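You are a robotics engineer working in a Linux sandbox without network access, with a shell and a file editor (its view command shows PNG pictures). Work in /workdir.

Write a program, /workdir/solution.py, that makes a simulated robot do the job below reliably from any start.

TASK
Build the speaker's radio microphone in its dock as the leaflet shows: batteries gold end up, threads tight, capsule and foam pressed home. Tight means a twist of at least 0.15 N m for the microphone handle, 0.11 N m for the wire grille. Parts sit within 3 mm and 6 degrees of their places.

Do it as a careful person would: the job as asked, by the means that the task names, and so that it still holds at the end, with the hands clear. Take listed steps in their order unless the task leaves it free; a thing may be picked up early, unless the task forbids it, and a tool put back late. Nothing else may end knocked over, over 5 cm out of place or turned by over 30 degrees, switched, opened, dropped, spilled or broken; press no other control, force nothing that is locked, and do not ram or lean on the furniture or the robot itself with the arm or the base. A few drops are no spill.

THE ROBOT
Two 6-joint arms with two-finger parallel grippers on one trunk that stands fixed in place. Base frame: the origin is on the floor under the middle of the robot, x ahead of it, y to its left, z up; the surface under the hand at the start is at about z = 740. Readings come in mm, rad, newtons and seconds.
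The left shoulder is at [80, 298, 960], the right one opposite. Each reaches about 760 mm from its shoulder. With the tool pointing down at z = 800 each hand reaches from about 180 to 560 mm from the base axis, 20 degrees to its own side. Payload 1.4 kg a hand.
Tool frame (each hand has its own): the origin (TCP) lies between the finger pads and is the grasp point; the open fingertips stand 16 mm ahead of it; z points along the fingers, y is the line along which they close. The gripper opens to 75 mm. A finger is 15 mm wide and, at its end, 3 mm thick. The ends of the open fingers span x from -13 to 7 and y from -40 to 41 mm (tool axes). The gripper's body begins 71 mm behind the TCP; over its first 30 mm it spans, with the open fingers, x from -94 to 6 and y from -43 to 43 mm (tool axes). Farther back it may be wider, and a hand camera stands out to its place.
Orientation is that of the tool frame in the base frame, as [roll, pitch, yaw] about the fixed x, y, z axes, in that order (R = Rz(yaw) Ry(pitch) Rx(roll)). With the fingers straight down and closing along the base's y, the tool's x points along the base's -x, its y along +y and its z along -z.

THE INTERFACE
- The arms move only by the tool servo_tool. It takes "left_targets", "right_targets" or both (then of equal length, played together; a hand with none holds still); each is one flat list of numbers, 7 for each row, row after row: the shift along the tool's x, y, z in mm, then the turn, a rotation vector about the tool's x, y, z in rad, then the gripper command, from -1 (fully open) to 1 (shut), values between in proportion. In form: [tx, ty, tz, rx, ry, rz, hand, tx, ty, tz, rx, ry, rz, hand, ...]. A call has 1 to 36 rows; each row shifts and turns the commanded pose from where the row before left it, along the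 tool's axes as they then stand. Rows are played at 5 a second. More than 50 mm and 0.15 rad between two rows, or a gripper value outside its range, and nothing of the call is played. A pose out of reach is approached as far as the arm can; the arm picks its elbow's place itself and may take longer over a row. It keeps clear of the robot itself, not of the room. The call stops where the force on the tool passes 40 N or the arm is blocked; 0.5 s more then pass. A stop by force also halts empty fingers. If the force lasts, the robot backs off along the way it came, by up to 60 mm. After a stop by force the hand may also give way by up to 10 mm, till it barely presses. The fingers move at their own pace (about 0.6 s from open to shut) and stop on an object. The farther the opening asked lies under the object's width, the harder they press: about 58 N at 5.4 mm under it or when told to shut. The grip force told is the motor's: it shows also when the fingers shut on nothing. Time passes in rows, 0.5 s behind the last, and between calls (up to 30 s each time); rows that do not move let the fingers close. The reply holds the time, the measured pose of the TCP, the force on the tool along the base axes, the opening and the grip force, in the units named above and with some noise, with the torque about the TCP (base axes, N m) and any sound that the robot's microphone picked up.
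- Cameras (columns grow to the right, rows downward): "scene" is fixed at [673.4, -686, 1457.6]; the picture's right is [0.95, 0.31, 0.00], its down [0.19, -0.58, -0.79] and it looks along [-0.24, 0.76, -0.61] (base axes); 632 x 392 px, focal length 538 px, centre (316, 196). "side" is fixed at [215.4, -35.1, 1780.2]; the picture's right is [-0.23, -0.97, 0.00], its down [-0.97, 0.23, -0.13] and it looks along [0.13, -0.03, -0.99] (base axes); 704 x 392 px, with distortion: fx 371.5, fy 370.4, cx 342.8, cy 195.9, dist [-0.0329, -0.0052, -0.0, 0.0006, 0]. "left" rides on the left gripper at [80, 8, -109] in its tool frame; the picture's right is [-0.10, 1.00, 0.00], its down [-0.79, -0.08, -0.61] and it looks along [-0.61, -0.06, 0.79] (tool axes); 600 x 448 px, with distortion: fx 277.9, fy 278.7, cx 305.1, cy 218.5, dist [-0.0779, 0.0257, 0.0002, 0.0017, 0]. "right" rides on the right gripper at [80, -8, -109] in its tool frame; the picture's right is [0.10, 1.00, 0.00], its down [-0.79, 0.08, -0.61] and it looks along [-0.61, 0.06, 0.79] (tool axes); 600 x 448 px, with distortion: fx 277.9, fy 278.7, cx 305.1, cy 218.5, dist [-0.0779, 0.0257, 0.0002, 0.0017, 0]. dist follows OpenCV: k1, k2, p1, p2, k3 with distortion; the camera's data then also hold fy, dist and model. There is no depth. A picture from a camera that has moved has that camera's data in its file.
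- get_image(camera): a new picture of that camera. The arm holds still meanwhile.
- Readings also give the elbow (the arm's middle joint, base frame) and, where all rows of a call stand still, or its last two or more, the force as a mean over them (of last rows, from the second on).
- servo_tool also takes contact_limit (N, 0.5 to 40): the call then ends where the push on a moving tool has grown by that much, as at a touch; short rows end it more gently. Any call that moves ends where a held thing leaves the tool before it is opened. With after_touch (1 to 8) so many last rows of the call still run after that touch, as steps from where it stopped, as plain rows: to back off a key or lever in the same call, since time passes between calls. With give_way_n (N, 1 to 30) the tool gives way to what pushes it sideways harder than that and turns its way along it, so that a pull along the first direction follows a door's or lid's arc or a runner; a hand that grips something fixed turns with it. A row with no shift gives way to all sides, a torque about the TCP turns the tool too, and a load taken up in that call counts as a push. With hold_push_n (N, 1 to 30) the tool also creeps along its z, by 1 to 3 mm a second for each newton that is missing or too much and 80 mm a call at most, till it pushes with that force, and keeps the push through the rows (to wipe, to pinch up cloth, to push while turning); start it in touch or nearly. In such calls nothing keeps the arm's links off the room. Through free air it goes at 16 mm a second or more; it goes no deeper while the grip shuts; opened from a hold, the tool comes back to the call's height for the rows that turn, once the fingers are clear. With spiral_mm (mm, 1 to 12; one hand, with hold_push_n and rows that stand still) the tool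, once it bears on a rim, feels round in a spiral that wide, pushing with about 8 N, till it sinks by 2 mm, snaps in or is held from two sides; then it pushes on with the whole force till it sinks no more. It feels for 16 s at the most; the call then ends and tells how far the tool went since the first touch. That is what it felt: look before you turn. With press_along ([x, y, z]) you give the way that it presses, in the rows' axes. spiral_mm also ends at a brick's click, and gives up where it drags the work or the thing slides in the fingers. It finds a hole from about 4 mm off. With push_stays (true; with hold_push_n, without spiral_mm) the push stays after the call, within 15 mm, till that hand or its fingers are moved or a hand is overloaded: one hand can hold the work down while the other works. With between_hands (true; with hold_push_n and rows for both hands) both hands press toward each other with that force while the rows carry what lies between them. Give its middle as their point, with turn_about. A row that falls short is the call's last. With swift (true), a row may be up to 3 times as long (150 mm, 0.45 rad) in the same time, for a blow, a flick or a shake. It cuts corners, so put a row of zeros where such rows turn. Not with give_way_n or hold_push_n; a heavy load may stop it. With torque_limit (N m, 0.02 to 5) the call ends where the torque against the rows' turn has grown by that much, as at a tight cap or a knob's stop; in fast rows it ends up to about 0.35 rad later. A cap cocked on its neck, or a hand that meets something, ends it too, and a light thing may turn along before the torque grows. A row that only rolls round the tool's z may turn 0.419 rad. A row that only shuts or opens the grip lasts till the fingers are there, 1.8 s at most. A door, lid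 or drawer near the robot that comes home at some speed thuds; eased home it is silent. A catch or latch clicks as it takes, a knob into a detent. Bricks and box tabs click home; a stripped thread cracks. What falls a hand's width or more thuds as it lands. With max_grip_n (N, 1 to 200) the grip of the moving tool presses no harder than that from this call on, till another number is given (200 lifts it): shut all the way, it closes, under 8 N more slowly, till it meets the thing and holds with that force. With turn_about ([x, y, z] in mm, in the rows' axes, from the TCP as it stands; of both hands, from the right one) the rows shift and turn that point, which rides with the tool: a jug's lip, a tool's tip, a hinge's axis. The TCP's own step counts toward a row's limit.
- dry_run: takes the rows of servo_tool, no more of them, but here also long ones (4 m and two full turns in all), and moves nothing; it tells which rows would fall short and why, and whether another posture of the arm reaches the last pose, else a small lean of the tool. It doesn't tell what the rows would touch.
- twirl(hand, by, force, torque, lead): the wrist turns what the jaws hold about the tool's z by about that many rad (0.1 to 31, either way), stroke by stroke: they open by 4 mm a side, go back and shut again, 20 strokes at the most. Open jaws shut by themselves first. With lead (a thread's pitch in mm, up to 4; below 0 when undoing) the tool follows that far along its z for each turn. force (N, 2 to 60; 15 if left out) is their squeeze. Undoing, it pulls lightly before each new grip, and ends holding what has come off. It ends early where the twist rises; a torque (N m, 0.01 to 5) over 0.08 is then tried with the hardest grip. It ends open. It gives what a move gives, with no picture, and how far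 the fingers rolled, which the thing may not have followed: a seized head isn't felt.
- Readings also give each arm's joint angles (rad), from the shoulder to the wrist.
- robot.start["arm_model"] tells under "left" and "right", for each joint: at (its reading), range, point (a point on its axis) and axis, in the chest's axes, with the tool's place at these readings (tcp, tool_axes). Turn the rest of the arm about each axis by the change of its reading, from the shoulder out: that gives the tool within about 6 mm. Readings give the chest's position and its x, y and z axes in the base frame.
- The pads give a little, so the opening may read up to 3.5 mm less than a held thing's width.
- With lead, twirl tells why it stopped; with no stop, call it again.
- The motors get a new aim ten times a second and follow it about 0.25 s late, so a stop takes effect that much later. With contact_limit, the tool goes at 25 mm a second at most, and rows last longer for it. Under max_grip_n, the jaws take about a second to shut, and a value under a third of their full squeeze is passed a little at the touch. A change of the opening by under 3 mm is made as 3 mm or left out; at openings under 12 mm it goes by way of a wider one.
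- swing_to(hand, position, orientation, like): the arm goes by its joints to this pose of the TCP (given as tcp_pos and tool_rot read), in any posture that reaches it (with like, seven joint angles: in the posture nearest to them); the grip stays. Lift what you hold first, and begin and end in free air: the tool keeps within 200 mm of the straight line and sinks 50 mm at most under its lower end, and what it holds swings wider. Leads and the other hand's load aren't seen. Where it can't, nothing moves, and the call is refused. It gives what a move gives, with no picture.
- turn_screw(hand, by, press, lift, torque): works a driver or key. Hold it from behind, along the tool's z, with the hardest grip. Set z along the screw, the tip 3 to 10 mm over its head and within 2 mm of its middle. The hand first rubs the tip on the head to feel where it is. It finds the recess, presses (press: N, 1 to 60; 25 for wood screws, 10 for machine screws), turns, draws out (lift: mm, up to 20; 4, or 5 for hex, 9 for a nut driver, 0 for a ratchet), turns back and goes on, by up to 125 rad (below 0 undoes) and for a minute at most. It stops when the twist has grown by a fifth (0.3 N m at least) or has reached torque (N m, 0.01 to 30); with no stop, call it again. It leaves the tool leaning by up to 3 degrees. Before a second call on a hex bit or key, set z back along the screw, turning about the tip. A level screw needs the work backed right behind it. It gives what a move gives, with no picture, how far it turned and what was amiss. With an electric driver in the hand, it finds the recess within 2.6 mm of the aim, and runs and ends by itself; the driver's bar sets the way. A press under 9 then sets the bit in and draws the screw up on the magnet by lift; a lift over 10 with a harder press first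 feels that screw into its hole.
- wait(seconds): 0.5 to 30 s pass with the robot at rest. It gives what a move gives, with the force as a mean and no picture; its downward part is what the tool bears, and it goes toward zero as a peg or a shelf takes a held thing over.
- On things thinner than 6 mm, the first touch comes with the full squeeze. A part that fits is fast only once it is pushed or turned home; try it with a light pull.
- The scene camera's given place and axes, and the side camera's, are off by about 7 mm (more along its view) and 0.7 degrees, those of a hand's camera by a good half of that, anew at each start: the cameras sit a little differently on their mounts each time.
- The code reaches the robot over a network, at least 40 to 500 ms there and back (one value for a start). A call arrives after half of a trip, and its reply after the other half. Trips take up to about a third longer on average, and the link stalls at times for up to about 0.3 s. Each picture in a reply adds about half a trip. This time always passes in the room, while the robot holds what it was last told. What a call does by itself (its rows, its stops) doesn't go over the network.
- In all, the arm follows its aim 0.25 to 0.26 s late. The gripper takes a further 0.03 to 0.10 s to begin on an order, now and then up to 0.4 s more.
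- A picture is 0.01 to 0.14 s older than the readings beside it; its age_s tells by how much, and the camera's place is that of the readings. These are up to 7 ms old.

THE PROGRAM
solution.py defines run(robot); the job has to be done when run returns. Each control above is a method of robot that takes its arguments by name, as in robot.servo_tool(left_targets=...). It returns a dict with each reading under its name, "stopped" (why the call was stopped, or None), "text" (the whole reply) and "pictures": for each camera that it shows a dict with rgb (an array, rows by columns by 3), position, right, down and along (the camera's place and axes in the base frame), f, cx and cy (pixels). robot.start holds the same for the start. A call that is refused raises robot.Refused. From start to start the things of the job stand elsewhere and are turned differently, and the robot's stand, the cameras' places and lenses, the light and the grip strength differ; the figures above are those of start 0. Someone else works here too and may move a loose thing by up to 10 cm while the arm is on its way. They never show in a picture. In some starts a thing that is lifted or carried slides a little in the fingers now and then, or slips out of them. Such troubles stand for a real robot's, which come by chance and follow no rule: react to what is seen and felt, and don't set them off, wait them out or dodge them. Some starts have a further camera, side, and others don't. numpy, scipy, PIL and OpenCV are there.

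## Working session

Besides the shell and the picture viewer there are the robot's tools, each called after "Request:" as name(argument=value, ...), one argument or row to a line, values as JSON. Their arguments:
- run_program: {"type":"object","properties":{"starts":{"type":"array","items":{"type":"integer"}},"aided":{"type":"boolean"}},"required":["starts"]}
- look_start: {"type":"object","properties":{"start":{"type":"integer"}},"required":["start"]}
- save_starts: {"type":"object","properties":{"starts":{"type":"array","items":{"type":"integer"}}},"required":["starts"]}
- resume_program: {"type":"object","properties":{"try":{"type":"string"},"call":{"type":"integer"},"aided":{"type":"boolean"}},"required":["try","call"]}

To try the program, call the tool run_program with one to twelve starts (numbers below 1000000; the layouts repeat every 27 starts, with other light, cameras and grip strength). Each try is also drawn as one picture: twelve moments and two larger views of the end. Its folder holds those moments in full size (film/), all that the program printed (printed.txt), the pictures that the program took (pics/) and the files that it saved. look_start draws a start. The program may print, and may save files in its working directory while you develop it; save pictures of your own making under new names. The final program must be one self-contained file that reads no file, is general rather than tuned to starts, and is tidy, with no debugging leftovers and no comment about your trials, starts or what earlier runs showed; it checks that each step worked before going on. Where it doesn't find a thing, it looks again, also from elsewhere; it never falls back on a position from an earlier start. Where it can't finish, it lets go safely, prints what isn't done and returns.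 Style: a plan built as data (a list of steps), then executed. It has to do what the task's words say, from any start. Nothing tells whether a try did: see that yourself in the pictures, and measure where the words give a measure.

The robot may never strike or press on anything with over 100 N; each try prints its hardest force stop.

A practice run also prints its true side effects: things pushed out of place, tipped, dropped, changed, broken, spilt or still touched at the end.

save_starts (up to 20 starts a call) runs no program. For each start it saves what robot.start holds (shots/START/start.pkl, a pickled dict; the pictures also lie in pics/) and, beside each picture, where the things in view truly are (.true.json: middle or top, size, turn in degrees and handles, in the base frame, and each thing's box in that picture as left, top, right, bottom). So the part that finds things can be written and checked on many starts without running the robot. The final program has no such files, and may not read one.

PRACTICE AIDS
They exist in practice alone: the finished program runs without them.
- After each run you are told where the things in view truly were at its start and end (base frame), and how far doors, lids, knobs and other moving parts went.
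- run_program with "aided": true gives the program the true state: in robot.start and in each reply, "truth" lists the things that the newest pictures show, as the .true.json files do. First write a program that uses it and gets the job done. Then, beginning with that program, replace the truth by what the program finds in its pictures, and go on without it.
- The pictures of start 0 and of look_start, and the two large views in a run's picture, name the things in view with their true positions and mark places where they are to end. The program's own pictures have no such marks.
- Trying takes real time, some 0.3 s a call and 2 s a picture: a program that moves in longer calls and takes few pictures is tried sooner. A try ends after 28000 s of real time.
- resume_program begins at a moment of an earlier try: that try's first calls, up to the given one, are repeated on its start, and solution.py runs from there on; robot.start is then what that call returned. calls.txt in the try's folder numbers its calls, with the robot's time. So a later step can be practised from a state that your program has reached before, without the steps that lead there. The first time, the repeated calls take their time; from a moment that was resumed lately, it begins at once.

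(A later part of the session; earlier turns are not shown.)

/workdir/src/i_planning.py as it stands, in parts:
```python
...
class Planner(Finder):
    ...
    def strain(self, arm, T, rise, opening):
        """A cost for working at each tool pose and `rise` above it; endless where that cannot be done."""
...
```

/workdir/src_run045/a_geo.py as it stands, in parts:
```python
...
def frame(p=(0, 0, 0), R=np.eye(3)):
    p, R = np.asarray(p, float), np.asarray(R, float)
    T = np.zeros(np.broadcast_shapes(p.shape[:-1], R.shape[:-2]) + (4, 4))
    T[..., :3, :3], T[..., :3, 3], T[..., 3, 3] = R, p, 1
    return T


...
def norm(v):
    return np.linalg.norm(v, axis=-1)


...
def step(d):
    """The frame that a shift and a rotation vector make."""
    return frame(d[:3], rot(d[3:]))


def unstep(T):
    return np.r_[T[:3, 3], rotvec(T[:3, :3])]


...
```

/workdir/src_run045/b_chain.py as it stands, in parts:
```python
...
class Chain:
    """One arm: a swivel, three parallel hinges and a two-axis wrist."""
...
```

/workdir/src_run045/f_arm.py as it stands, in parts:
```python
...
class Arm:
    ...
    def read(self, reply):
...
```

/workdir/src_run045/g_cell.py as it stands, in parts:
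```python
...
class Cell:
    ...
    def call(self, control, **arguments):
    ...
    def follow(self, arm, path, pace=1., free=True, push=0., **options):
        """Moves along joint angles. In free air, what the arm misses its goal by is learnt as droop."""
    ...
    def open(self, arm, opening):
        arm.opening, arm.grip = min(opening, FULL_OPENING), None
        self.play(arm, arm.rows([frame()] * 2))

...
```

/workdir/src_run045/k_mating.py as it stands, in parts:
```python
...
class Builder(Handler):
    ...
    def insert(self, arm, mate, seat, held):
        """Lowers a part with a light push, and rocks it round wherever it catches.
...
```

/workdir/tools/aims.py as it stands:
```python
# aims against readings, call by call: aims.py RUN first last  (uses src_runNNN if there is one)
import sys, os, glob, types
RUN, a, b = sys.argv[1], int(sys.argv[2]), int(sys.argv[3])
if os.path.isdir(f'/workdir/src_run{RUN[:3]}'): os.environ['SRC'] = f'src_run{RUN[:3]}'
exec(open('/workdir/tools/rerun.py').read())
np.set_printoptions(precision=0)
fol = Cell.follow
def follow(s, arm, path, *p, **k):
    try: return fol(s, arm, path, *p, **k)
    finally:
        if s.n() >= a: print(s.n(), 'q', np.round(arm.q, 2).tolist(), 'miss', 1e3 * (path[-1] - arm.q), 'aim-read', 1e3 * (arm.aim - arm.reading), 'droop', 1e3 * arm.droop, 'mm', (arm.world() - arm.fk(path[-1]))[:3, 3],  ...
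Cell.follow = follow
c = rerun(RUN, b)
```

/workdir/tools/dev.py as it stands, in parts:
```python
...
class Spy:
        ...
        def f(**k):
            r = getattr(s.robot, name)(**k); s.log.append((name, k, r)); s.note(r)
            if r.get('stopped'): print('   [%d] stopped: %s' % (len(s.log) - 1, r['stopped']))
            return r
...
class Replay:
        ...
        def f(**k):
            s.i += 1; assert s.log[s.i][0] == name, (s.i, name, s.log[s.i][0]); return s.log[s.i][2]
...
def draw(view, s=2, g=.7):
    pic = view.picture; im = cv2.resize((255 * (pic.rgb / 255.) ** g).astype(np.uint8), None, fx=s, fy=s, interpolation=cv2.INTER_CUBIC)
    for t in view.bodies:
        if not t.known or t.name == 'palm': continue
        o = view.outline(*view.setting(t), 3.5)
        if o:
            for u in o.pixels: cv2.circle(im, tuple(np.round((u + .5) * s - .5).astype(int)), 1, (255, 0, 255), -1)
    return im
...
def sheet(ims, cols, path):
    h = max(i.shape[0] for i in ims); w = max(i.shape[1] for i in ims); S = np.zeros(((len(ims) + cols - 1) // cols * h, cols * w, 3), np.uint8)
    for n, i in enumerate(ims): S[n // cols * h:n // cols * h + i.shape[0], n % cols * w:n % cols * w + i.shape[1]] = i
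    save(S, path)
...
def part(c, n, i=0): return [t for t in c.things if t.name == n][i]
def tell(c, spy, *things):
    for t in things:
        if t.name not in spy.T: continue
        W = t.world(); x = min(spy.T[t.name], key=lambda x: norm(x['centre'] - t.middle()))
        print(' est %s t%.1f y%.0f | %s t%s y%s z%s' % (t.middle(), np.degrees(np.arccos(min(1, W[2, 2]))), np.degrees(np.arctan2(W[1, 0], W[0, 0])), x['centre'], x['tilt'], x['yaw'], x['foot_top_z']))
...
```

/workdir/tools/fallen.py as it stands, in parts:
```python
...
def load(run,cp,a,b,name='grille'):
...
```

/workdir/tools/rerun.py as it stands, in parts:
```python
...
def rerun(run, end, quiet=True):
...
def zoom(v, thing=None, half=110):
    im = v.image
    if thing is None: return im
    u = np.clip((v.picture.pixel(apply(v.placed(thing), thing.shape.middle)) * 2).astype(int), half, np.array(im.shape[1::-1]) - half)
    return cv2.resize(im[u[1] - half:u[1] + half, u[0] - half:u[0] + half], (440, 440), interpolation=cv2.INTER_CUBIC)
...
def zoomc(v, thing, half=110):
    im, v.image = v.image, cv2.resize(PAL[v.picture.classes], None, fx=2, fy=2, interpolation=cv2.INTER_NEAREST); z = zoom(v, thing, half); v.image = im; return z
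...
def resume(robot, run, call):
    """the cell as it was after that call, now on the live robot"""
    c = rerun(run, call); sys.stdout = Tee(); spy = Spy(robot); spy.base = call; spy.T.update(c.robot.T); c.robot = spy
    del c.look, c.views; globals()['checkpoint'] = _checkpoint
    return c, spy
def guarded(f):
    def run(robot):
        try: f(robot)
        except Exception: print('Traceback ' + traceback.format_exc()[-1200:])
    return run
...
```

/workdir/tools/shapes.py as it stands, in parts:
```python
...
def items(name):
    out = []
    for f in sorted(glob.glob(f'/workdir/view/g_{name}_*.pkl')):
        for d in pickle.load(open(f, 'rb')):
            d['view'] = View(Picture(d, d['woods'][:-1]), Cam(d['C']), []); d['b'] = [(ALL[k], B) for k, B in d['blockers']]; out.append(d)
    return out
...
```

View /workdir/runs/045_start11/film.png

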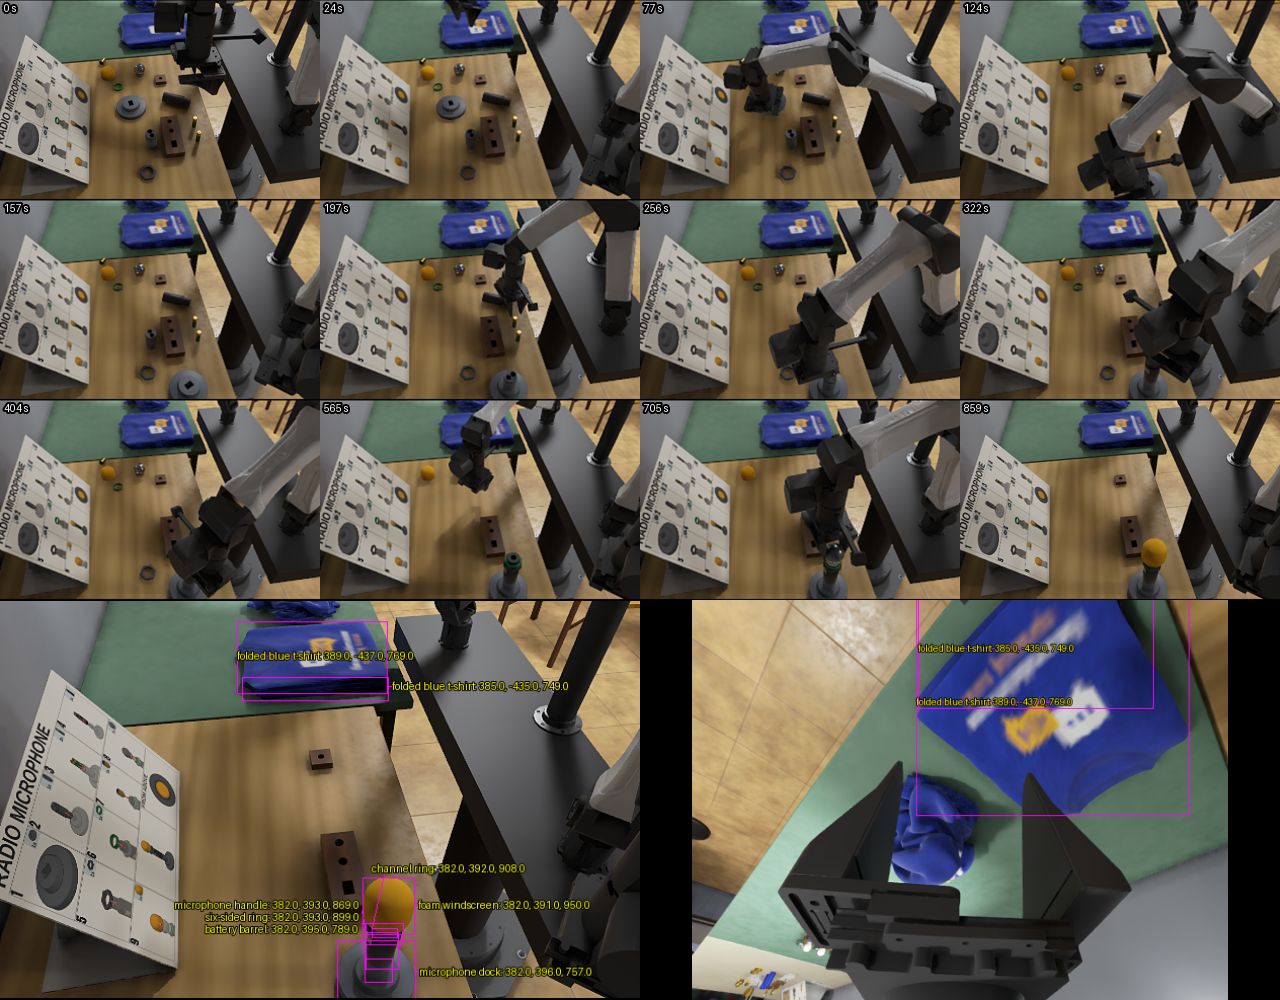

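```bash
cd /workdir && cat tools/calls.py | head -20; python3 tools/calls.py 045_start11 33 52 dock | cut -c1-220; SRC=src_run045 python3 tools/aims.py 045_start11 35 48 | cut -c1-200; ls runs/045_start11/film runs/045_start11/pics | head -50 | tr '\n' ' '
```

```text
exec(open('/workdir/tools/dev.py').read())
run, a, b = sys.argv[1], int(sys.argv[2]), int(sys.argv[3])
log = pickle.load(open(f'/workdir/runs/{run}/log.pkl', 'rb'))
for i in range(a, b + 1):
    n, k, r = log[i]
    if n == 'get_image': print(i, 'img', ' '.join('%s %s t%d' % (t['name'][-8:], t['centre'], t['tilt']) for t in r['truth'] if LONG.get(t['name']) in sys.argv[4:])); continue
    h = k.get('hand') or next((x[:-8] for x in k if x.endswith('_targets')), 'left'); R = np.reshape(k.get(h + '_targets', np.zeros(7)), (-1, 7))
    print(i, n[:5], h[0], len(R), 'sum', R[:, :3].sum(0), 'pos', np.array(r[h + '_tcp_pos']), 'F', np.array(r[h + '_force']), 'w', r[h + '_gripper_width'], 'q', np.round(np.array(r[h + '_joint angles'])[JOINTS], 2).tolist(), r['stopped'] or '')
33 servo l 1 sum [0. 0. 0.] pos [527.7  60.  778.2] F [-3.2 -0.3  0.3] w 61.3 q [0.3, 1.21, 0.82, 1.09, 1.28, 1.58] 
34 servo l 9 sum [ 41.1 -25.8 -88.8] pos [527.7  60.8 813.9] F [ 0.1  0.1 -8.9] w 61.3 q [0.3, 1.17, 0.76, 1.19, 1.28, 1.57] 
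35 img one dock [526.0, 62.0, 787.0] t0
36 servo l 36 sum [  73.7 -121.   -71. ] pos [459.1 -67.8 938.3] F [ 3.  -2.7 -7. ] w 61.3 q [0.69, 0.86, 0.8, 0.99, 1.39, -0.0] 
37 servo l 36 sum [-240.7   42.3 -101.8] pos [ 349.4 -180.8 1064.4] F [  0.6  -0.2 -10.1] w 61.3 q [1.09, 0.62, 0.86, 1.0, 1.5, -1.53] stopped in row 36 (left hand): the arm was blocked; the commanded pose is now the mea
38 servo l 12 sum [ -2.9  78.3 -51.5] pos [ 343.5 -171.5 1065. ] F [ -0.3   0.4 -10.2] w 61.3 q [1.09, 0.6, 0.87, 1.04, 1.5, -1.53] stopped in row 12 (left hand): the arm was blocked; the commanded pose is now the measur
39 servo l 11 sum [ -3.   74.1 -51.2] pos [ 336.6 -164.7 1065.3] F [ 0.7 -0.2 -8.7] w 61.3 q [1.09, 0.6, 0.85, 1.1, 1.49, -1.53] stopped in row 11 (left hand): the arm was blocked; the commanded pose is now the measured 
40 servo l 12 sum [ -3.   69.2 -51.1] pos [ 329.5 -155.9 1069.5] F [  0.7   0.  -10.8] w 61.3 q [1.09, 0.59, 0.82, 1.16, 1.49, -1.53] stopped in row 12 (left hand): the arm was blocked; the commanded pose is now the meas
41 servo l 14 sum [ -3.2  64.  -50.6] pos [ 336.5 -167.2 1131.3] F [ 0.5  0.4 -9.2] w 61.0 q [1.1, 0.55, 0.74, 1.1, 1.51, -1.54] 
42 swing l 1 sum [0. 0. 0.] pos [ 323.4 -150.1 1078.9] F [ 0.5 -2.6 -6.8] w 61.0 q [1.1, 0.59, 0.78, 1.22, 1.49, -1.53] 
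43 servo l 36 sum [527.3 -19.8 121.2] pos [448.5 290.1 896.7] F [ 0.8 -0.9 -8.1] w 61.0 q [0.09, 0.68, 1.26, 1.25, 1.58, -0.55] 
44 servo l 15 sum [90.5 71.1 97.4] pos [379.7 400.3 812.7] F [ 1.4  0.5 -8.8] w 61.0 q [-0.25, 0.78, 1.49, 1.11, 1.62, -0.22] 
45 servo l 2 sum [-9.4 -0.1 30.8] pos [378.4 400.3 781.3] F [ 0.4  0.7 -9. ] w 61.0 q [-0.25, 0.84, 1.53, 1.01, 1.62, -0.22] 
46 servo l 3 sum [-3.3 -0.2 10.3] pos [377.7 399.6 779.4] F [ 0.7 -0.3 -3.4] w 61.0 q [-0.25, 0.84, 1.53, 1.0, 1.62, -0.22] 
47 servo l 1 sum [-12.1  -0.6  10.3] pos [378.4 399.3 778. ] F [-0.5 -0.4  1.1] w 61.0 q [-0.25, 0.84, 1.53, 1.0, 1.63, -0.21] 
48 servo l 1 sum [0. 0. 0.] pos [378.8 399.  778.3] F [-0.1  0.1  0. ] w 75.0 q [-0.24, 0.84, 1.53, 1.0, 1.63, -0.21] 
49 servo l 4 sum [  5.3   0.8 -49.9] pos [378.  398.7 817.6] F [-0.1  1.2 -1.3] w 75.0 q [-0.25, 0.77, 1.49, 1.12, 1.63, -0.21] 
50 img one dock [381.0, 397.0, 757.0] t2
51 servo l 12 sum [ 63.6 -41.2 -59.8] pos [333.5 318.7 863.6] F [0.2 0.1 0.5] w 75.0 q [0.18, -0.07, 2.44, 0.48, 2.21, 1.13] 
52 img one dock [381.0, 397.0, 757.0] t2
runs/045_start11/film: 00_0s.png 01_24s.png 02_77s.png 03_124s.png 04_157s.png 05_197s.png 06_256s.png 07_322s.png 08_404s.png 09_565s.png 10_705s.png 11_859s.png  runs/045_start11/pics: 000_left.json 000_left.png 000_right.json 000_right.png 000_scene.json 000_scene.png 000_side.json 000_side.png 003_left.json 003_left.png 006_left.json 006_left.png 008_left.json 008_left.png 010_left.json 010_left.png 013_left.json 013_left.png 015_left.json 015_left.png 019_right.json 019_right.png 021_right.json 021_right.png 024_right.json 024_right.png 026_right.json 026_right.png 028_right.json 028_right.png 031_right.json 031_right.png 035_left.json 035_left.png 039_left.json 37 q [1.09, 0.64, 0.87, 1.0, 1.51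, -1.53] miss [  99.  553. -153.  138.  286. -416.] aim-read [0. 0. 0. 0. 0. 0.] droop [ 1. -1. -1. -1.  2.  2.] mm [  8.   3. 241.] F [  1.  -0. -10.]
38 q [1.09, 0.62, 0.88, 1.04, 1.51, -1.53] miss [  -1.   71. -182.   80.    5.    1.] aim-read [0. 0. 0. 0. 0. 0.] droop [ 1. -1. -1. -1.  2.  2.] mm [ -6.   9. -19.] F [ -0.   0. -10.]
39 q [1.09, 0.62, 0.86, 1.1, 1.5, -1.53] miss [  -6.   53. -151.   62.    0.   -4.] aim-read [0. 0. 0. 0. 0. 0.] droop [ 1. -1. -1. -1.  2.  2.] mm [ -7.   7. -19.] F [ 1. -0. -9.]
40 q [1.1, 0.62, 0.83, 1.17, 1.5, -1.53] miss [  -4.   62. -152.   57.    1.   -5.] aim-read [0. 0. 0. 0. 0. 0.] droop [ 1. -1. -1. -1.  2.  2.] mm [ -7.   9. -15.] F [  1.   0. -11.]
41 q [1.1, 0.58, 0.75, 1.11, 1.52, -1.54] miss [  -4.  109. -119.  196.  -16.   13.] aim-read [   0.   63. -163.   74.    8.   -8.] droop [ 1. -1. -1. -1.  2.  2.] mm [  7. -13.  41.] F [ 0.  0. -9.]
44 q [-0.25, 0.8, 1.5, 1.11, 1.63, -0.22] miss [ 1. -5.  9. -3. -2.  1.] aim-read [ -2. -27.  -1.  83.  17.   5.] droop [ 0. -2.  4. -1. -1.  0.] mm [ 1.  1. -0.] F [ 1.  0. -9.]
45 q [-0.25, 0.86, 1.54, 1.02, 1.63, -0.22] miss [ 1. -0.  2. -3. -2.  1.] aim-read [ -2. -24.  -3.  82.  16.   6.] droop [ 1. -2.  5. -2. -2.  0.] mm [0. 1. 1.] F [ 0.  1. -9.]
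46 q [-0.25, 0.86, 1.54, 1.01, 1.63, -0.22] miss [ -1.  22.   1. -23.  -3.  -3.] aim-read [-3. -2. -2. 61. 14.  2.] droop [ 1. -2.  5. -2. -2.  0.] mm [-1.  0.  9.] F [ 1. -0. -3.]
47 q [-0.24, 0.86, 1.54, 1.0, 1.64, -0.21] miss [-3. -2. -1.  6. -5. -8.] aim-read [-5. 11.  9. -2. -3. -3.] droop [ 1. -2.  5. -2. -2.  0.] mm [ 1. -0. -1.] F [-0. -0.  1.]
48 q [-0.24, 0.86, 1.54, 1.0, 1.64, -0.21] miss [  1. -79. -36. 114.  -0.   1.] aim-read [-6. 11.  9. -3. -4. -6.] droop [ 1. -2.  5. -2. -2.  0.] mm [  0.   0. -40.] F [-0.  0.  0.]
```

```bash
cd /workdir && cat > /tmp/b1.py <<'E'
exec(open('/workdir/tools/dev.py').read())
log = pickle.load(open(f'/workdir/runs/{sys.argv[1]}/log.pkl', 'rb')); a, b, h = int(sys.argv[2]), int(sys.argv[3]), sys.argv[4]
st = log[0][2]; ch = Chain(st['arm_model'][h], st['chest position'])
told = lambda r: frame(r[h + '_tcp_pos'], Rotation.from_euler('xyz', r[h + '_tool_rot']).as_matrix())
C = told(st)
for i, (n, k, r) in enumerate(log[1:b + 1], 1):
    if h + '_targets' in k:
        for row in np.reshape(k[h + '_targets'], (-1, 7)): C = C @ step(row[:6])
        if i >= a: print(i, 'aim', ch.ik(C).round(2).tolist(), 'read', ch.ik(told(r)).round(2).tolist(), 'lag', (C - told(r))[:3, 3], 'F', r[h + '_force'], r[h + '_ft_torque'], 'elbow', r[h + '_elbow'], 't', r['time'])
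        if r['stopped']: C = told(r)
    if n == 'swing_to' and k['hand'] == h: C = frame(k['position'], Rotation.from_euler('xyz', k['orientation']).as_matrix())
print(log[37][2]['text'][-900:])
E
python3 /tmp/b1.py 045_start11 33 44 left; python3 /tmp/b1.py 045_start28 33 38 right | head -5
```

```text
33 aim [0.3, 1.22, 0.83, 1.08, 1.29, 1.58] read [0.3, 1.21, 0.83, 1.09, 1.28, 1.58] lag [-2.3  1.3 -8.6] F [-3.2, -0.3, 0.3] [-0.05, -0.29, 0.08] elbow [314.1, 220.1, 1054.1] t 74.8
34 aim [0.3, 1.09, 0.73, 1.19, 1.2, 1.58] read [0.3, 1.17, 0.76, 1.2, 1.28, 1.57] lag [ 12.9 -14.7  54.1] F [0.1, 0.1, -8.9] [-0.02, -0.05, 0.05] elbow [310.9, 221.9, 1064.0] t 77.2
36 aim [0.69, 0.78, 0.76, 0.92, 1.37, -0.01] read [0.69, 0.86, 0.8, 1.0, 1.39, -0.0] lag [ 13.6 -18.   64.4] F [3.0, -2.7, -7.0] [0.09, 0.1, 0.03] elbow [230.0, 159.8, 1131.9] t 85.7
37 aim [1.09, 0.48, 0.78, 0.65, 1.54, -1.59] read [1.09, 0.62, 0.86, 1.0, 1.5, -1.53] lag [ 16.  -17.9 182.5] F [0.6, -0.2, -10.1] [0.1, -0.07, -0.03] elbow [141.0, 147.0, 1174.9] t 94.1
38 aim [1.09, 0.62, 0.64, 0.98, 1.52, -1.56] read [1.09, 0.6, 0.87, 1.04, 1.49, -1.53] lag [ 16.4 -24.7  90.3] F [-0.3, 0.4, -10.2] [0.1, -0.1, 0.0] elbow [139.1, 151.0, 1178.0] t 97.6
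39 aim [1.09, 0.6, 0.65, 1.02, 1.52, -1.56] read [1.09, 0.6, 0.85, 1.1, 1.49, -1.53] lag [ 17.6 -22.5  86.9] F [0.7, -0.2, -8.7] [0.09, -0.05, -0.02] elbow [138.0, 150.0, 1178.1] t 101.0
40 aim [1.09, 0.61, 0.62, 1.09, 1.52, -1.55] read [1.09, 0.6, 0.82, 1.16, 1.49, -1.53] lag [ 17.7 -24.4  78.9] F [0.7, 0.0, -10.8] [0.11, -0.07, -0.02] elbow [137.1, 151.0, 1178.9] t 104.6
41 aim [1.1, 0.62, 0.57, 1.18, 1.51, -1.55] read [1.1, 0.55, 0.74, 1.1, 1.51, -1.54] lag [ 3.3 -3.7 16.9] F [0.5, 0.4, -9.2] [0.08, -0.01, -0.02] elbow [132.0, 159.0, 1185.0] t 108.0
43 aim [0.09, 0.64, 1.24, 1.29, 1.61, -0.55] read [0.09, 0.67, 1.26, 1.25, 1.58, -0.55] lag [-2.3  5.3 17.3] F [0.8, -0.9, -8.1] [-0.01, 0.06, 0.01] elbow [243.9, 283.8, 1166.1] t 116.8
44 aim [-0.25, 0.75, 1.49, 1.19, 1.64, -0.22] read [-0.25, 0.78, 1.49, 1.1, 1.62, -0.22] lag [-14.7  -0.4  17.3] F [1.4, 0.5, -8.8] [0.0, 0.0, -0.01] elbow [260.1, 350.9, 1147.1] t 120.5
time: 94.1
left_tcp_pos: [349.4, -180.8, 1064.4]
left_tool_rot: [2.479, 0.08, 0.471]
left_force: [0.6, -0.2, -10.1]
left_ft_torque: [0.1, -0.07, -0.03]
left_gripper_width: 61.3
left_grip_force: 56.8
left_joint angles: [1.086, 0.618, 0.0, 0.862, 0.997, 1.499, -1.534]
left_elbow: [141.0, 147.0, 1174.9]
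right_tcp_pos: [216.8, -499.0, 1010.2]
right_tool_rot: [-3.136, 0.059, 2.295]
right_force: [-0.8, -0.8, 0.4]
right_ft_torque: [-0.02, 0.01, 0.02]
right_gripper_width: 75.0
right_grip_force: 0.1
right_joint angles: [-0.894, 0.047, 0.0, 1.649, 1.386, 1.574, -0.047]
right_elbow: [80.2, -325.2, 1224.0]
left joints allow a turn about the tool's z of: [0.349, -0.524]
chest position: [0.2, 0.0, 960.0]
chest axes: [[1.0, 0.0, -0.0002], [0.0, 1.0, 0.0001], [0.0002, -0.0001, 1.0]]
stops so far: 1
stopped in row 36 (left hand): the arm was blocked; the commanded pose is now the measured one
33 aim [0.33, 1.23, 0.9, 0.36, 1.96, 0.38] read [0.33, 1.22, 0.88, 0.37, 1.96, 0.38] lag [-1.8 -3.1 -8.2] F [-2.5, -0.5, 2.0] [0.06, 0.04, 0.09] elbow [312.9, -214.0, 1052.0] t 71.6
34 aim [0.33, 1.07, 0.81, 0.35, 1.99, 0.37] read [0.33, 1.16, 0.84, 0.47, 1.95, 0.37] lag [37.5  5.6 86.4] F [3.4, -0.3, -10.0] [0.0, 0.1, -0.02] elbow [307.9, -216.0, 1064.8] t 74.5
36 aim [-0.11, 0.13, 2.59, -0.5, 1.49, -0.12] read [-0.11, 0.15, 2.61, -0.35, 1.5, -0.12] lag [40.5 -3.5 34.9] F [0.0, 0.7, -8.3] [-0.02, 0.1, -0.03] elbow [119.9, -307.2, 1221.1] t 81.1
38 aim [-0.11, 0.3, 2.61, -0.68, 1.49, -0.1] read [-0.11, 0.32, 2.63, -0.54, 1.5, -0.11] lag [41.1 -3.7 34.9] F [0.0, 0.0, -6.5] [0.0, 0.09, 0.05] elbow [161.9, -312.0, 1211.1] t 82.9
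taken
```

```bash
cd /workdir && cat > /tmp/b2.py <<'E'
exec(open('/workdir/tools/dev.py').read())
for run in sys.argv[1:]:
    log = pickle.load(open(f'/workdir/runs/{run}/log.pkl', 'rb'))
    st = log[0][2]
    for h in ('left', 'right'):
        ch = Chain(st['arm_model'][h], st['chest position'])
        told = lambda r: frame(r[h + '_tcp_pos'], Rotation.from_euler('xyz', r[h + '_tool_rot']).as_matrix())
        C = told(st); out = []
        for i, (n, k, r) in enumerate(log[1:], 1):
            if h + '_targets' in k:
                for row in np.reshape(k[h + '_targets'], (-1, 7)): C = C @ step(row[:6])
                d = unstep(inv(told(r)) @ C)
                if r['stopped'] and 'blocked' in r['stopped']: print(run, i, 'BLOCKED', norm(d[:3]).round(), norm(d[3:]).round(2)); break
                if r['stopped']: C = told(r)
                elif norm(d[:3]) > 70: out.append('%d:%.0f/%.2f(%.0fN)' % (i, norm(d[:3]), norm(d[3:]), r[h + '_force'][2]))
            if n == 'swing_to' and k['hand'] == h: C = frame(k['position'], Rotation.from_euler('xyz', k['orientation']).as_matrix())
        if out: print(run, h, ' '.join(out[:4] + ['...'] + sorted(out, key=lambda s: -float(s.split(':')[1].split('/')[0]))[:2]))
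    del log
E
python3 /tmp/b2.py $(ls runs | grep -E '^0(35|36|37|38|40|41|43|45)_')
```

```text
035_start1 right 34:74/0.16(-8N) 35:91/0.23(-9N) 36:90/0.23(-9N) ... 35:91/0.23(-9N) 36:90/0.23(-9N)
037_start11 left 64:74/0.25(-9N) ... 64:74/0.25(-9N)
043_start25 left 37:73/0.16(-9N) 55:77/0.19(-10N) 56:80/0.20(-9N) ... 56:80/0.20(-9N) 55:77/0.19(-10N)
043_start27 left 50:74/0.18(-9N) 51:76/0.19(-9N) ... 51:76/0.19(-9N) 50:74/0.18(-9N)
045_start11 37 BLOCKED 184.0 0.57
045_start28 right 34:94/0.24(-10N) ... 34:94/0.24(-10N)
```

```bash
cd /workdir && grep -v checkpoint runs/045_start14/out.txt | cut -c1-170 | sed -n '1,16p'; echo ...;  grep -v checkpoint runs/045_start14/out.txt | cut -c1-190 | grep -n -A32 'STEP channel' | head -50
```

```text
  [58] survey: 24 views, missing []
STEP dock
  pick dock left cost 0.9 opening 75 direct True
  [64] l w74.9 dock:0.01/535/1.0 est [429.   77.3 754.6] t0.0 y83 | [442.0, -16.0, 755.0] t0 y-101.0 z[740.0, 770.0]
Setback: the dock is not where it should be.
  [65] review at [array([429. ,  77.3, 754.6])]
  [71] survey: 3 views, missing []
STEP dock
  pick dock left cost 0.9 opening 75 direct True
  [73] l w74.9 dock:0.73/542/1.0 est [441.7 -16.4 754.8] t0.1 y79 | [442.0, -16.0, 755.0] t0 y-101.0 z[740.0, 770.0]
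  [76] l w74.9 dock:0.69/593/0.9 est [441.6 -16.6 754.8] t0.2 y79 | [442.0, -16.0, 755.0] t0 y-101.0 z[740.0, 770.0]
  [80] l w61.4 dock:0.68/567/0.9 est [440.9 -15.8 795.6] t0.9 y79 | [442.0, -15.0, 795.0] t0 y-101.0 z[780.0, 811.0]
  [82] l w61.4 dock:0.62/566/0.9 est [360.7 408.4 795.5] t0.4 y45 | [362.0, 407.0, 795.0] t1 y-135.0 z[780.0, 811.0]
  [89] l w74.9 dock:0.65/555/1.0 est [358.7 404.2 754.9] t0.3 y45 | [359.0, 404.0, 755.0] t0 y-135.0 z[740.0, 770.0]
  [90] l w74.9 dock:0.64/556/1.0 est [358.8 404.2 754.9] t0.3 y45 | [359.0, 404.0, 755.0] t0 y-135.0 z[740.0, 770.0]
STEP barrel
...
81:STEP channel ring
82-  pick channel ring left cost 2.5 opening 60 direct True
83-  [269] l w59.8 channel:0.87/204/1.0 est [442.6 208.3 744. ] t0.5 y-0 | [444.0, 208.0, 744.0] t0 y21.0 z[740.0, 749.0]
84-  [273] l w59.8 channel:0.84/235/1.0 est [442.6 208.3 744. ] t0.6 y-0 | [444.0, 208.0, 744.0] t0 y21.0 z[740.0, 749.0]
85-  [276] l w39.0 channel:0.91/216/0.9 est [444.5 207.1 781.7] t1.7 y0 | [445.0, 207.0, 782.0] t0 y21.0 z[778.0, 787.0]
86-  [278] l w39.0 channel:0.87/214/0.9 dock:0.67/279/0.7 est [357.8 405.2 945.3] t0.2 y6 | [358.0, 404.0, 946.0] t2 y28.0 z[941.0, 951.0]
87-  insert channel ring tip [2.  0.6 3.7] slant 0
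88-  [282] l w39.0 channel:0.89/215/0.9 dock:0.67/288/0.7 est [359.  405.3 928.7] t0.4 y6 | [359.0, 405.0, 929.0] t2 y28.0 z[924.0, 935.0]
89-  inserted after 8 calls at [1.3 1.  0.7]
90-  insert None tip [0.2 0.5 7.7] slant 1
91-  [296] l w35.9 dock:0.68/282/0.7 est [358.5 404.7 754.8] t0.4 y45 | [359.0, 404.0, 755.0] t0 y-137.0 z[740.0, 770.0]
92-   [303] stopped: stopped in row 5 (left hand): the force on the tool passed its limit at 40 N (the readings are from after the stop); the commanded pose is now the measured one
93-  inserted after T12 calls at [ 2.6 -0.4  5.7]
94-Setback: the left arm was stopped: stopped in row 5 (left hand): the force on the tool passed its limit at 40 N (the readings are from after the stop); the commanded pose is now the measured
95-  [304] review at [array([357.8, 404.1, 903.8])]
96-  [311] survey: 3 views, missing []
97:STEP channel ring
98-STEP capsule
99-  pick capsule left cost 13.9 opening 42 direct False
100-  [314] l w42.1 capsule:0.63/81/1.0 est [250.9  78.3 751.4] t90.1 y48 | [253.0, 78.0, 751.0] t90 y48.0 z[740.0, 763.0]
101-  [317] l w42.1 capsule:0.44/100/1.0 est [250.9  78.3 751.4] t90.1 y48 | [253.0, 78.0, 751.0] t90 y48.0 z[740.0, 763.0]
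102-  [320] l w22.1 capsule:0.77/70/0.7 est [253.4  75.9 794.3] t91.3 y9 | [255.0, 76.0, 794.0] t90 y138.0 z[783.0, 806.0]
103-  [322] l w22.1 capsule:0.75/70/0.7 est [269.9  71.7 789.6] t90.4 y-64 | [272.0, 72.0, 789.0] t89 y-36.0 z[778.0, 801.0]
104-  [328] l w38.0 capsule:0.66/81/1.0 est [271.9  77.6 751.2] t90.0 y-45 | [275.0, 79.0, 751.0] t90 y46.0 z[735.0, 767.0]
105-  pick capsule right cost 11.2 opening 42 direct True
106-  [331] r w42.1 capsule:0.58/109/1.0 est [272.3  77.4 751.1] t90.1 y-45 | [275.0, 79.0, 751.0] t90 y46.0 z[735.0, 767.0]
107-  [334] r w42.1 capsule:0.67/132/1.0 est [272.4  77.5 751.1] t90.2 y-45 | [275.0, 79.0, 751.0] t90 y46.0 z[735.0, 767.0]
108-  [339] r w21.6 capsule:0.80/104/0.8 est [270.5  76.6 788.6] t92.0 y-43 | [273.0, 78.0, 788.0] t90 y46.0 z[772.0, 804.0]
109-  [349] r w21.6 capsule:0.84/103/0.8 dock:None est [357.5 405.3 950.7] t0.2 y63 | [359.0, 405.0, 949.0] t1 y-83.0 z[932.0, 966.0]
110-  insert capsule tip [ 3.  -0.1 17.5] slant 91
111-  [352] r w21.6 capsule:0.79/66/0.5 dock:None est [357.6 404.1 938.4] t0.1 y61 | [359.0, 404.0, 937.0] t2 y-85.0 z[920.0, 953.0]
112-  inserted after 4 calls at [-1.1 -1.3  2.1]
113-  [360] l w4.4 capsule:0.60/77/0.9 est [357.5 403.1 927.9] t0.5 y63 | [359.0, 404.0, 928.0] t0 y-84.0 z[912.0, 945.0]
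114-  [375] l w4.4 capsule:0.64/67/0.8 est [357.5 402.8 926.9] t0.3 y63 | [359.0, 404.0, 927.0] t0 y-84.0 z[911.0, 944.0]
115-  pressed capsule heard snap max force 25
116-STEP grille
117-  pick grille left cost 4.7 opening 67 direct True
118-  [377] l w67.1 grille:0.78/131/1.0 est [535.8 -44.5 765.9] t0.4 y-0 | [538.0, -42.0, 766.0] t0 y152.0 z[740.0, 792.0]
119-  [382] l w67.1 grille:0.73/139/1.0 est [535.8 -44.5 765.9] t0.4 y-1 | [538.0, -42.0, 766.0] t0 y152.0 z[740.0, 792.0]
120-  [385] l w47.6 grille:0.64/133/0.9 est [534.1 -44.2 812.9] t0.4 y-1 | [536.0, -41.0, 812.0] t1 y152.0 z[786.0, 839.0]
121-  [388] l w47.6 grille:0.54/131/0.9 dock:0.85/24/0.1 est [353.6 402.6 984.3] t1.0 y48 | [355.0, 403.0, 984.0] t1 y-159.0 z[957.0, 1011.0]
122-  insert grille tip [ 6.5 -3.7 13.5] slant 30
123-  [392] l w47.3 grille:0.52/131/0.9 dock:0.79/42/0.1 est [357.4 402.9 971.8] t0.4 y48 | [359.0, 404.0, 972.0] t0 y-160.0 z[945.0, 998.0]
124-  [396] l w47.3 grille:0.64/133/0.9 dock:0.72/74/0.2 est [356.4 403.7 951.7] t0.3 y47 | [359.0, 405.0, 951.0] t0 y-161.0 z[925.0, 977.0]
125-  inserted after 9 calls at [-0.3 -0.9  5.2]
126-  [402] l w61.4 grille:0.85/124/1.0 est [358.2 403.5 940.5] t0.1 y47 | [359.0, 404.0, 941.0] t0 y-161.0 z[915.0, 967.0]
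127-   stroke 41 turned 4.2 False max twist 0.06
128-   stroke 41 turned 8.4 False max twist 0.03
129-   [421] stopped: stopped in row 4 (left hand): the torque grew by the amount asked; the commanded pose is now the measured one
```

```bash
cd /workdir && python3 tools/calls.py 045_start14 283 305 'channel ring' 'six-sided ring' | cut -c1-200; SRC=src_run045 python3 tools/aims.py 045_start14 296 303 | cut -c1-200; rm -f view/a.png; SRC=src_run045 python3 tools/peek.py "045_start14,channel ring,283,310"
```

```text
283 servo l 4 sum [-1.7 -1.2 16.7] pos [363.8 399.2 937.7] F [-0.4 -0.7  1.5] w 39.0 q [-0.32, 0.43, 1.48, 1.3, 1.58, 0.04] 
284 servo l 29 sum [0.8 1.  1.5] pos [362.8 400.5 933.3] F [-1.4 -0.1  0.4] w 39.0 q [-0.32, 0.43, 1.51, 1.28, 1.58, 0.05] 
285 servo l 3 sum [ 0.5  0.1 12.1] pos [363.  400.7 924.7] F [-0.9 -0.7  0.2] w 39.0 q [-0.32, 0.44, 1.53, 1.25, 1.58, 0.05] 
286 servo l 17 sum [-0.3 -0.1  1. ] pos [364.  400.3 922.2] F [-1.8 -0.9 -0.3] w 39.0 q [-0.32, 0.43, 1.54, 1.24, 1.58, 0.05] 
287 servo l 1 sum [-0.7  0.4 -0.5] pos [364.1 400.5 922.2] F [-1.   0.7  0.7] w 39.0 q [-0.32, 0.43, 1.54, 1.23, 1.58, 0.05] 
288 servo l 1 sum [0. 0. 0.] pos [364.  400.5 922.2] F [-0.1 -0.5  0.7] w 53.8 q [-0.32, 0.43, 1.54, 1.23, 1.58, 0.05] 
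289 servo l 4 sum [  2.6   0.7 -48.8] pos [366.3 399.9 960.7] F [-1.4  0.6 -1. ] w 53.8 q [-0.32, 0.42, 1.4, 1.38, 1.58, 0.06] 
290 img ded ring [360.0, 404.0, 897.0] t0 nel ring [360.0, 404.0, 906.0] t0
291 servo l 8 sum [ 9.2 -0.1 -7.8] pos [359.2 396.8 973.4] F [0.9 0.6 0. ] w 35.9 q [-0.42, 0.32, 1.49, 1.39, 1.58, 0.89] 
292 servo l 2 sum [-2.  -1.8 22.5] pos [359.2 397.4 956.5] F [0.1 0.  0.3] w 35.9 q [-0.42, 0.32, 1.55, 1.33, 1.57, 0.89] 
293 servo l 1 sum [-1.2 -1.8 -2.1] pos [359.2 397.6 955.9] F [-1.2  0.1 -0.1] w 35.9 q [-0.42, 0.33, 1.55, 1.33, 1.57, 0.89] 
294 servo l 1 sum [ 0.5  0.  -8.2] pos [359.4 397.4 958.6] F [0.5 0.4 0.8] w 35.9 q [-0.42, 0.32, 1.55, 1.33, 1.57, 0.88] 
295 servo l 1 sum [ 0.5 -1.2  8.4] pos [360.5 396.7 957.2] F [-0.7  0.8 -0.6] w 35.9 q [-0.42, 0.32, 1.55, 1.33, 1.57, 0.89] 
296 img ded ring [360.0, 404.0, 897.0] t0 nel ring [360.0, 404.0, 906.0] t0
297 servo l 3 sum [-0.4  1.6 11.5] pos [361.2 397.4 946.8] F [ 0.7 -0.1 -0.2] w 35.9 q [-0.42, 0.34, 1.57, 1.3, 1.57, 0.88] 
298 servo l 4 sum [-0.5 -0.3  3.9] pos [361.3 397.2 939.1] F [1.  0.9 0.5] w 35.9 q [-0.42, 0.34, 1.6, 1.26, 1.57, 0.88] 
299 servo l 17 sum [-0.3 -0.1  7.5] pos [359.5 398.9 933.2] F [-1.  -0.5 -0.5] w 35.9 q [-0.42, 0.35, 1.61, 1.26, 1.57, 0.88] 
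300 servo l 4 sum [ 1.6 -0.8  6.3] pos [360.9 397.5 927.3] F [0.4 1.7 3.3] w 35.9 q [-0.42, 0.34, 1.64, 1.22, 1.57, 0.88] 
301 servo l 17 sum [-1.   0.9  5.7] pos [361.3 398.7 927.4] F [-1.9  0.1  1.4] w 35.9 q [-0.42, 0.34, 1.64, 1.22, 1.57, 0.88] 
302 servo l 4 sum [ 1.9 -0.5 -2.7] pos [361.6 397.9 927.1] F [0.8 0.9 4.2] w 35.9 q [-0.42, 0.34, 1.64, 1.21, 1.57, 0.88] 
303 servo l 17 sum [-0.9  1.   3.2] pos [363.  397.1 929.1] F [-0.1 -0.2 -0.4] w 35.9 q [-0.42, 0.36, 1.61, 1.24, 1.57, 0.89] stopped in row 5 (left hand): the force on the tool passed its limit at 40
304 servo l 5 sum [  0.6   2.2 -35.2] pos [362.2 398.4 959.4] F [0.5 1.1 0.1] w 35.9 q [-0.42, 0.34, 1.51, 1.36, 1.57, 0.88] 
305 swing l 1 sum [0. 0. 0.] pos [362.6 398.5 959.2] F [0.4 0.4 0.8] w 35.9 q [-0.42, 0.34, 1.51, 1.36, 1.57, 0.88] 297 q [-0.42, 0.35, 1.57, 1.24, 1.58, 0.88] miss [ -0. -12.  -3.   8.  -1.  -3.] aim-read [ 1.  8.  6. -2. 10. -6.] droop [-2. -1. -0.  1.  1.  1.] mm [ 1.  0. -5.] F [ 1. -0. -0.]
298 q [-0.41, 0.35, 1.6, 1.2, 1.59, 0.88] miss [-3. -5.  4.  0. -4.  1.] aim-read [ -2. -11.  13. -10.   8.  -2.] droop [-2. -1. -0.  1.  1.  1.] mm [ 1. -0. -1.] F [1. 1. 0.]
299 q [-0.42, 0.36, 1.61, 1.19, 1.58, 0.88] miss [  5. -16.  -0.   1.  -3.  -2.] aim-read [-0.  4.  0. -4.  2. -5.] droop [-2. -1. -0.  1.  1.  1.] mm [-1.  2. -5.] F [-1. -0. -0.]
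300 q [-0.42, 0.35, 1.65, 1.15, 1.58, 0.88] miss [-2.  1.  5. -3. -2. -1.] aim-read [ -1.  -6.  14. -13.   2.  -5.] droop [-2. -1. -0.  1.  1.  1.] mm [1. 0. 1.] F [0. 2. 3.]
301 q [-0.42, 0.36, 1.64, 1.16, 1.58, 0.88] miss [ 3. -4.  9. -5.  0. -2.] aim-read [ -2.  16.  10. -10.   4.  -5.] droop [-2. -1. -0.  1.  1.  1.] mm [1. 1. 1.] F [-2.  0.  1.]
302 q [-0.42, 0.36, 1.64, 1.15, 1.58, 0.88] miss [ -1.   1.  15. -12.  -1.   1.] aim-read [ -0.  -6.  24. -21.   3.  -2.] droop [-2. -1. -0.  1.  1.  1.] mm [1. 0. 4.] F [1. 1. 4.]
303 q [-0.41, 0.37, 1.62, 1.18, 1.58, 0.89] miss [ -5. -18.  34. -29.  -2. -11.] aim-read [0. 0. 0. 0. 0. 0.] droop [-2. -1. -0.  1.  1.  1.] mm [ 3. -0.  3.] F [-0. -0. -0.]
303 q [-0.41, 0.37, 1.62, 1.18, 1.58, 0.89] miss [   1.  -13. -102.  115.   -0.    1.] aim-read [0. 0. 0. 0. 0. 0.] droop [-2. -1. -0.  1.  1.  1.] mm [  0.  -0. -30.] F [-0. -0. -0.]
```

View /workdir/view/a.png

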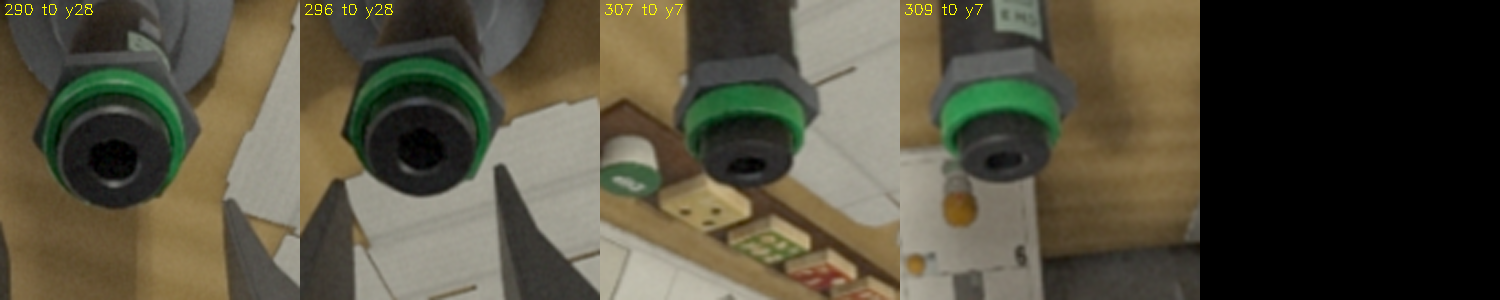

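```bash
cd /workdir && cat > /tmp/b3.py <<'E'
exec(open('/workdir/tools/rerun.py').read())
PAL = np.array([(0, 0, 0), (120, 100, 70), (200, 200, 220), (255, 255, 0), (0, 200, 0), (150, 50, 0),(0,0,0)], np.uint8)
run, end, name, first = sys.argv[1], int(sys.argv[2]), sys.argv[3], int(sys.argv[4])
look = Job.look
def spy(s, arm):
    v = look(s, arm); t = part(s, name); v.z = None
    if t.known and s.n() >= first:
        v.image = draw(v); v.z = zoom(v, t); v.zc = zoomc(v, t); o = sys.stdout; sys.stdout = sys.__stdout__
        print(s.n(), ' '.join('%s %.2f/%d/%.1f' % (t.name[:7], f.score, f.count, f.share) for t, f in v.seen.items() if f), end=''); tell(s, s.robot, t); sys.stdout = o
    return v
Job.look = spy
c = rerun(run, end); vs = [v for v in c.views if v.z is not None][:4]
sheet([v.z for v in vs] + [v.zc for v in vs], len(vs), 'view/a.png')
E
rm -f view/a.png; SRC=src_run045 python3 /tmp/b3.py 045_start14 309 'channel ring' 285
```

```text
290 handle 0.57/110/0.6 cell ho 0.77/201/0.8 dock 0.68/282/0.7 barrel 0.80/22/0.1 six-sid 0.74/103/0.5 channel 0.50/83/0.4 est [357.7 404.2 903.9] t0.7 y4 | [360.0, 404.0, 906.0] t0 y28.0 z[902.0, 911.0]
296 handle 0.45/91/0.5 cell ho 0.76/52/0.2 dock 0.68/282/0.7 barrel 0.79/23/0.1 six-sid 0.74/84/0.4 channel 0.44/77/0.4 est [357.8 404.1 903.8] t0.7 y4 | [360.0, 404.0, 906.0] t0 y28.0 z[902.0, 911.0]
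307 handle 0.77/103/0.6 dock 0.67/62/0.2 barrel 0.69/20/0.1 six-sid 0.73/68/0.5 channel 0.54/48/0.4 est [357.6 404.  904.9] t0.7 y4 | [359.0, 404.0, 906.0] t0 y7.0 z[902.0, 911.0]
309 cell ho 0.75/87/0.4 handle 0.77/102/0.6 dock 0.65/61/0.2 barrel 0.66/19/0.1 six-sid 0.81/63/0.5 channel 0.84/72/0.6 grille 0.91/43/1.0 est [357.8 404.6 906.3] t0.7 y3 | [359.0, 404.0, 906.0] t0 y7.0 z[902.0, 911.0]
```

View /workdir/view/a.png

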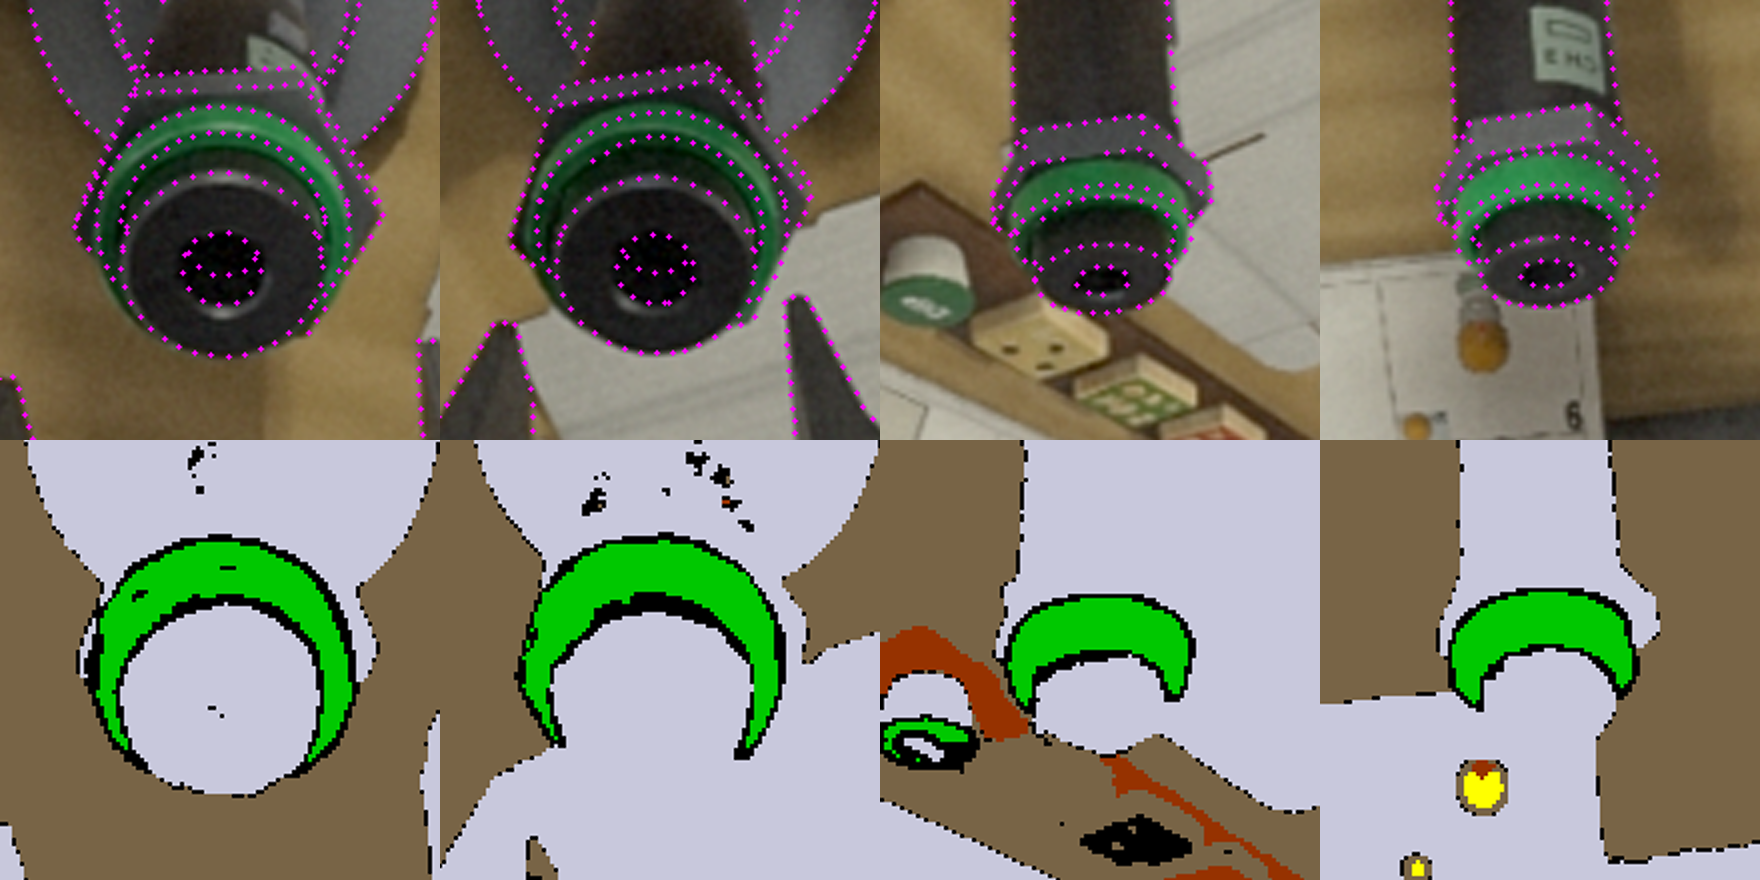

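```bash
cd /workdir && cat > solution.py <<'E'
import os; os.environ['SRC']='src_run045'
exec(open('/workdir/tools/rerun.py').read())
def go(robot):
    c, spy = resume(robot, '045_start11', 35); sys.stdout = sys.__stdout__ if not hasattr(sys.stdout, 'o') else sys.stdout.o
    arm = c.arms[0]; print(arm.load.name)
    def to(q):
        try: c.follow(arm, [np.array(q)], .6, free=False); s = ''
        except Setback as e: s = 'BLOCKED'
        d = unstep(inv(arm.told) @ arm.chain.fk(arm.aim)); st = arm.strain(np.array(q), 0); e = unstep(inv(arm.chain.fk(np.array(q))) @ arm.chain.fk(q + st))
        print(q, 'lag %.0f %.3f' % (norm(d[:3]), norm(d[3:])), 'pred %.0f %.3f' % (norm(e[:3]), norm(e[3:])), np.round(arm.force), s)
        if s:
            arm.aim = arm.reading + arm.strain(arm.reading, 0); T = arm.chain.fk(arm.aim)
            c.call('swing_to', hand='left', position=T[:3, 3].tolist(), like=np.insert(arm.aim, 2, 0).tolist(), orientation=Rotation.from_matrix(T[:3, :3]).as_euler('xyz').tolist())
        return s
    to([.3, .7, 1., 1.3, 1.57, 0])
    for q3 in (.6, .2, -.1, -.4, -.7, -1.):
        if to([.5, -.2, 2.3, q3, 1.57, 0]): break
    for q3 in (.9, .7, .55, .4, .25, .1):
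        if to([.6, .6, 1.3, q3, 1.57, 0]): break
    for q3 in (1.2, 1., .85, .7, .55, .4):
        if to([.8, 1., .8, q3, 1.57, 0]): break
run = guarded(go)
E
```

```text
(no output)
```

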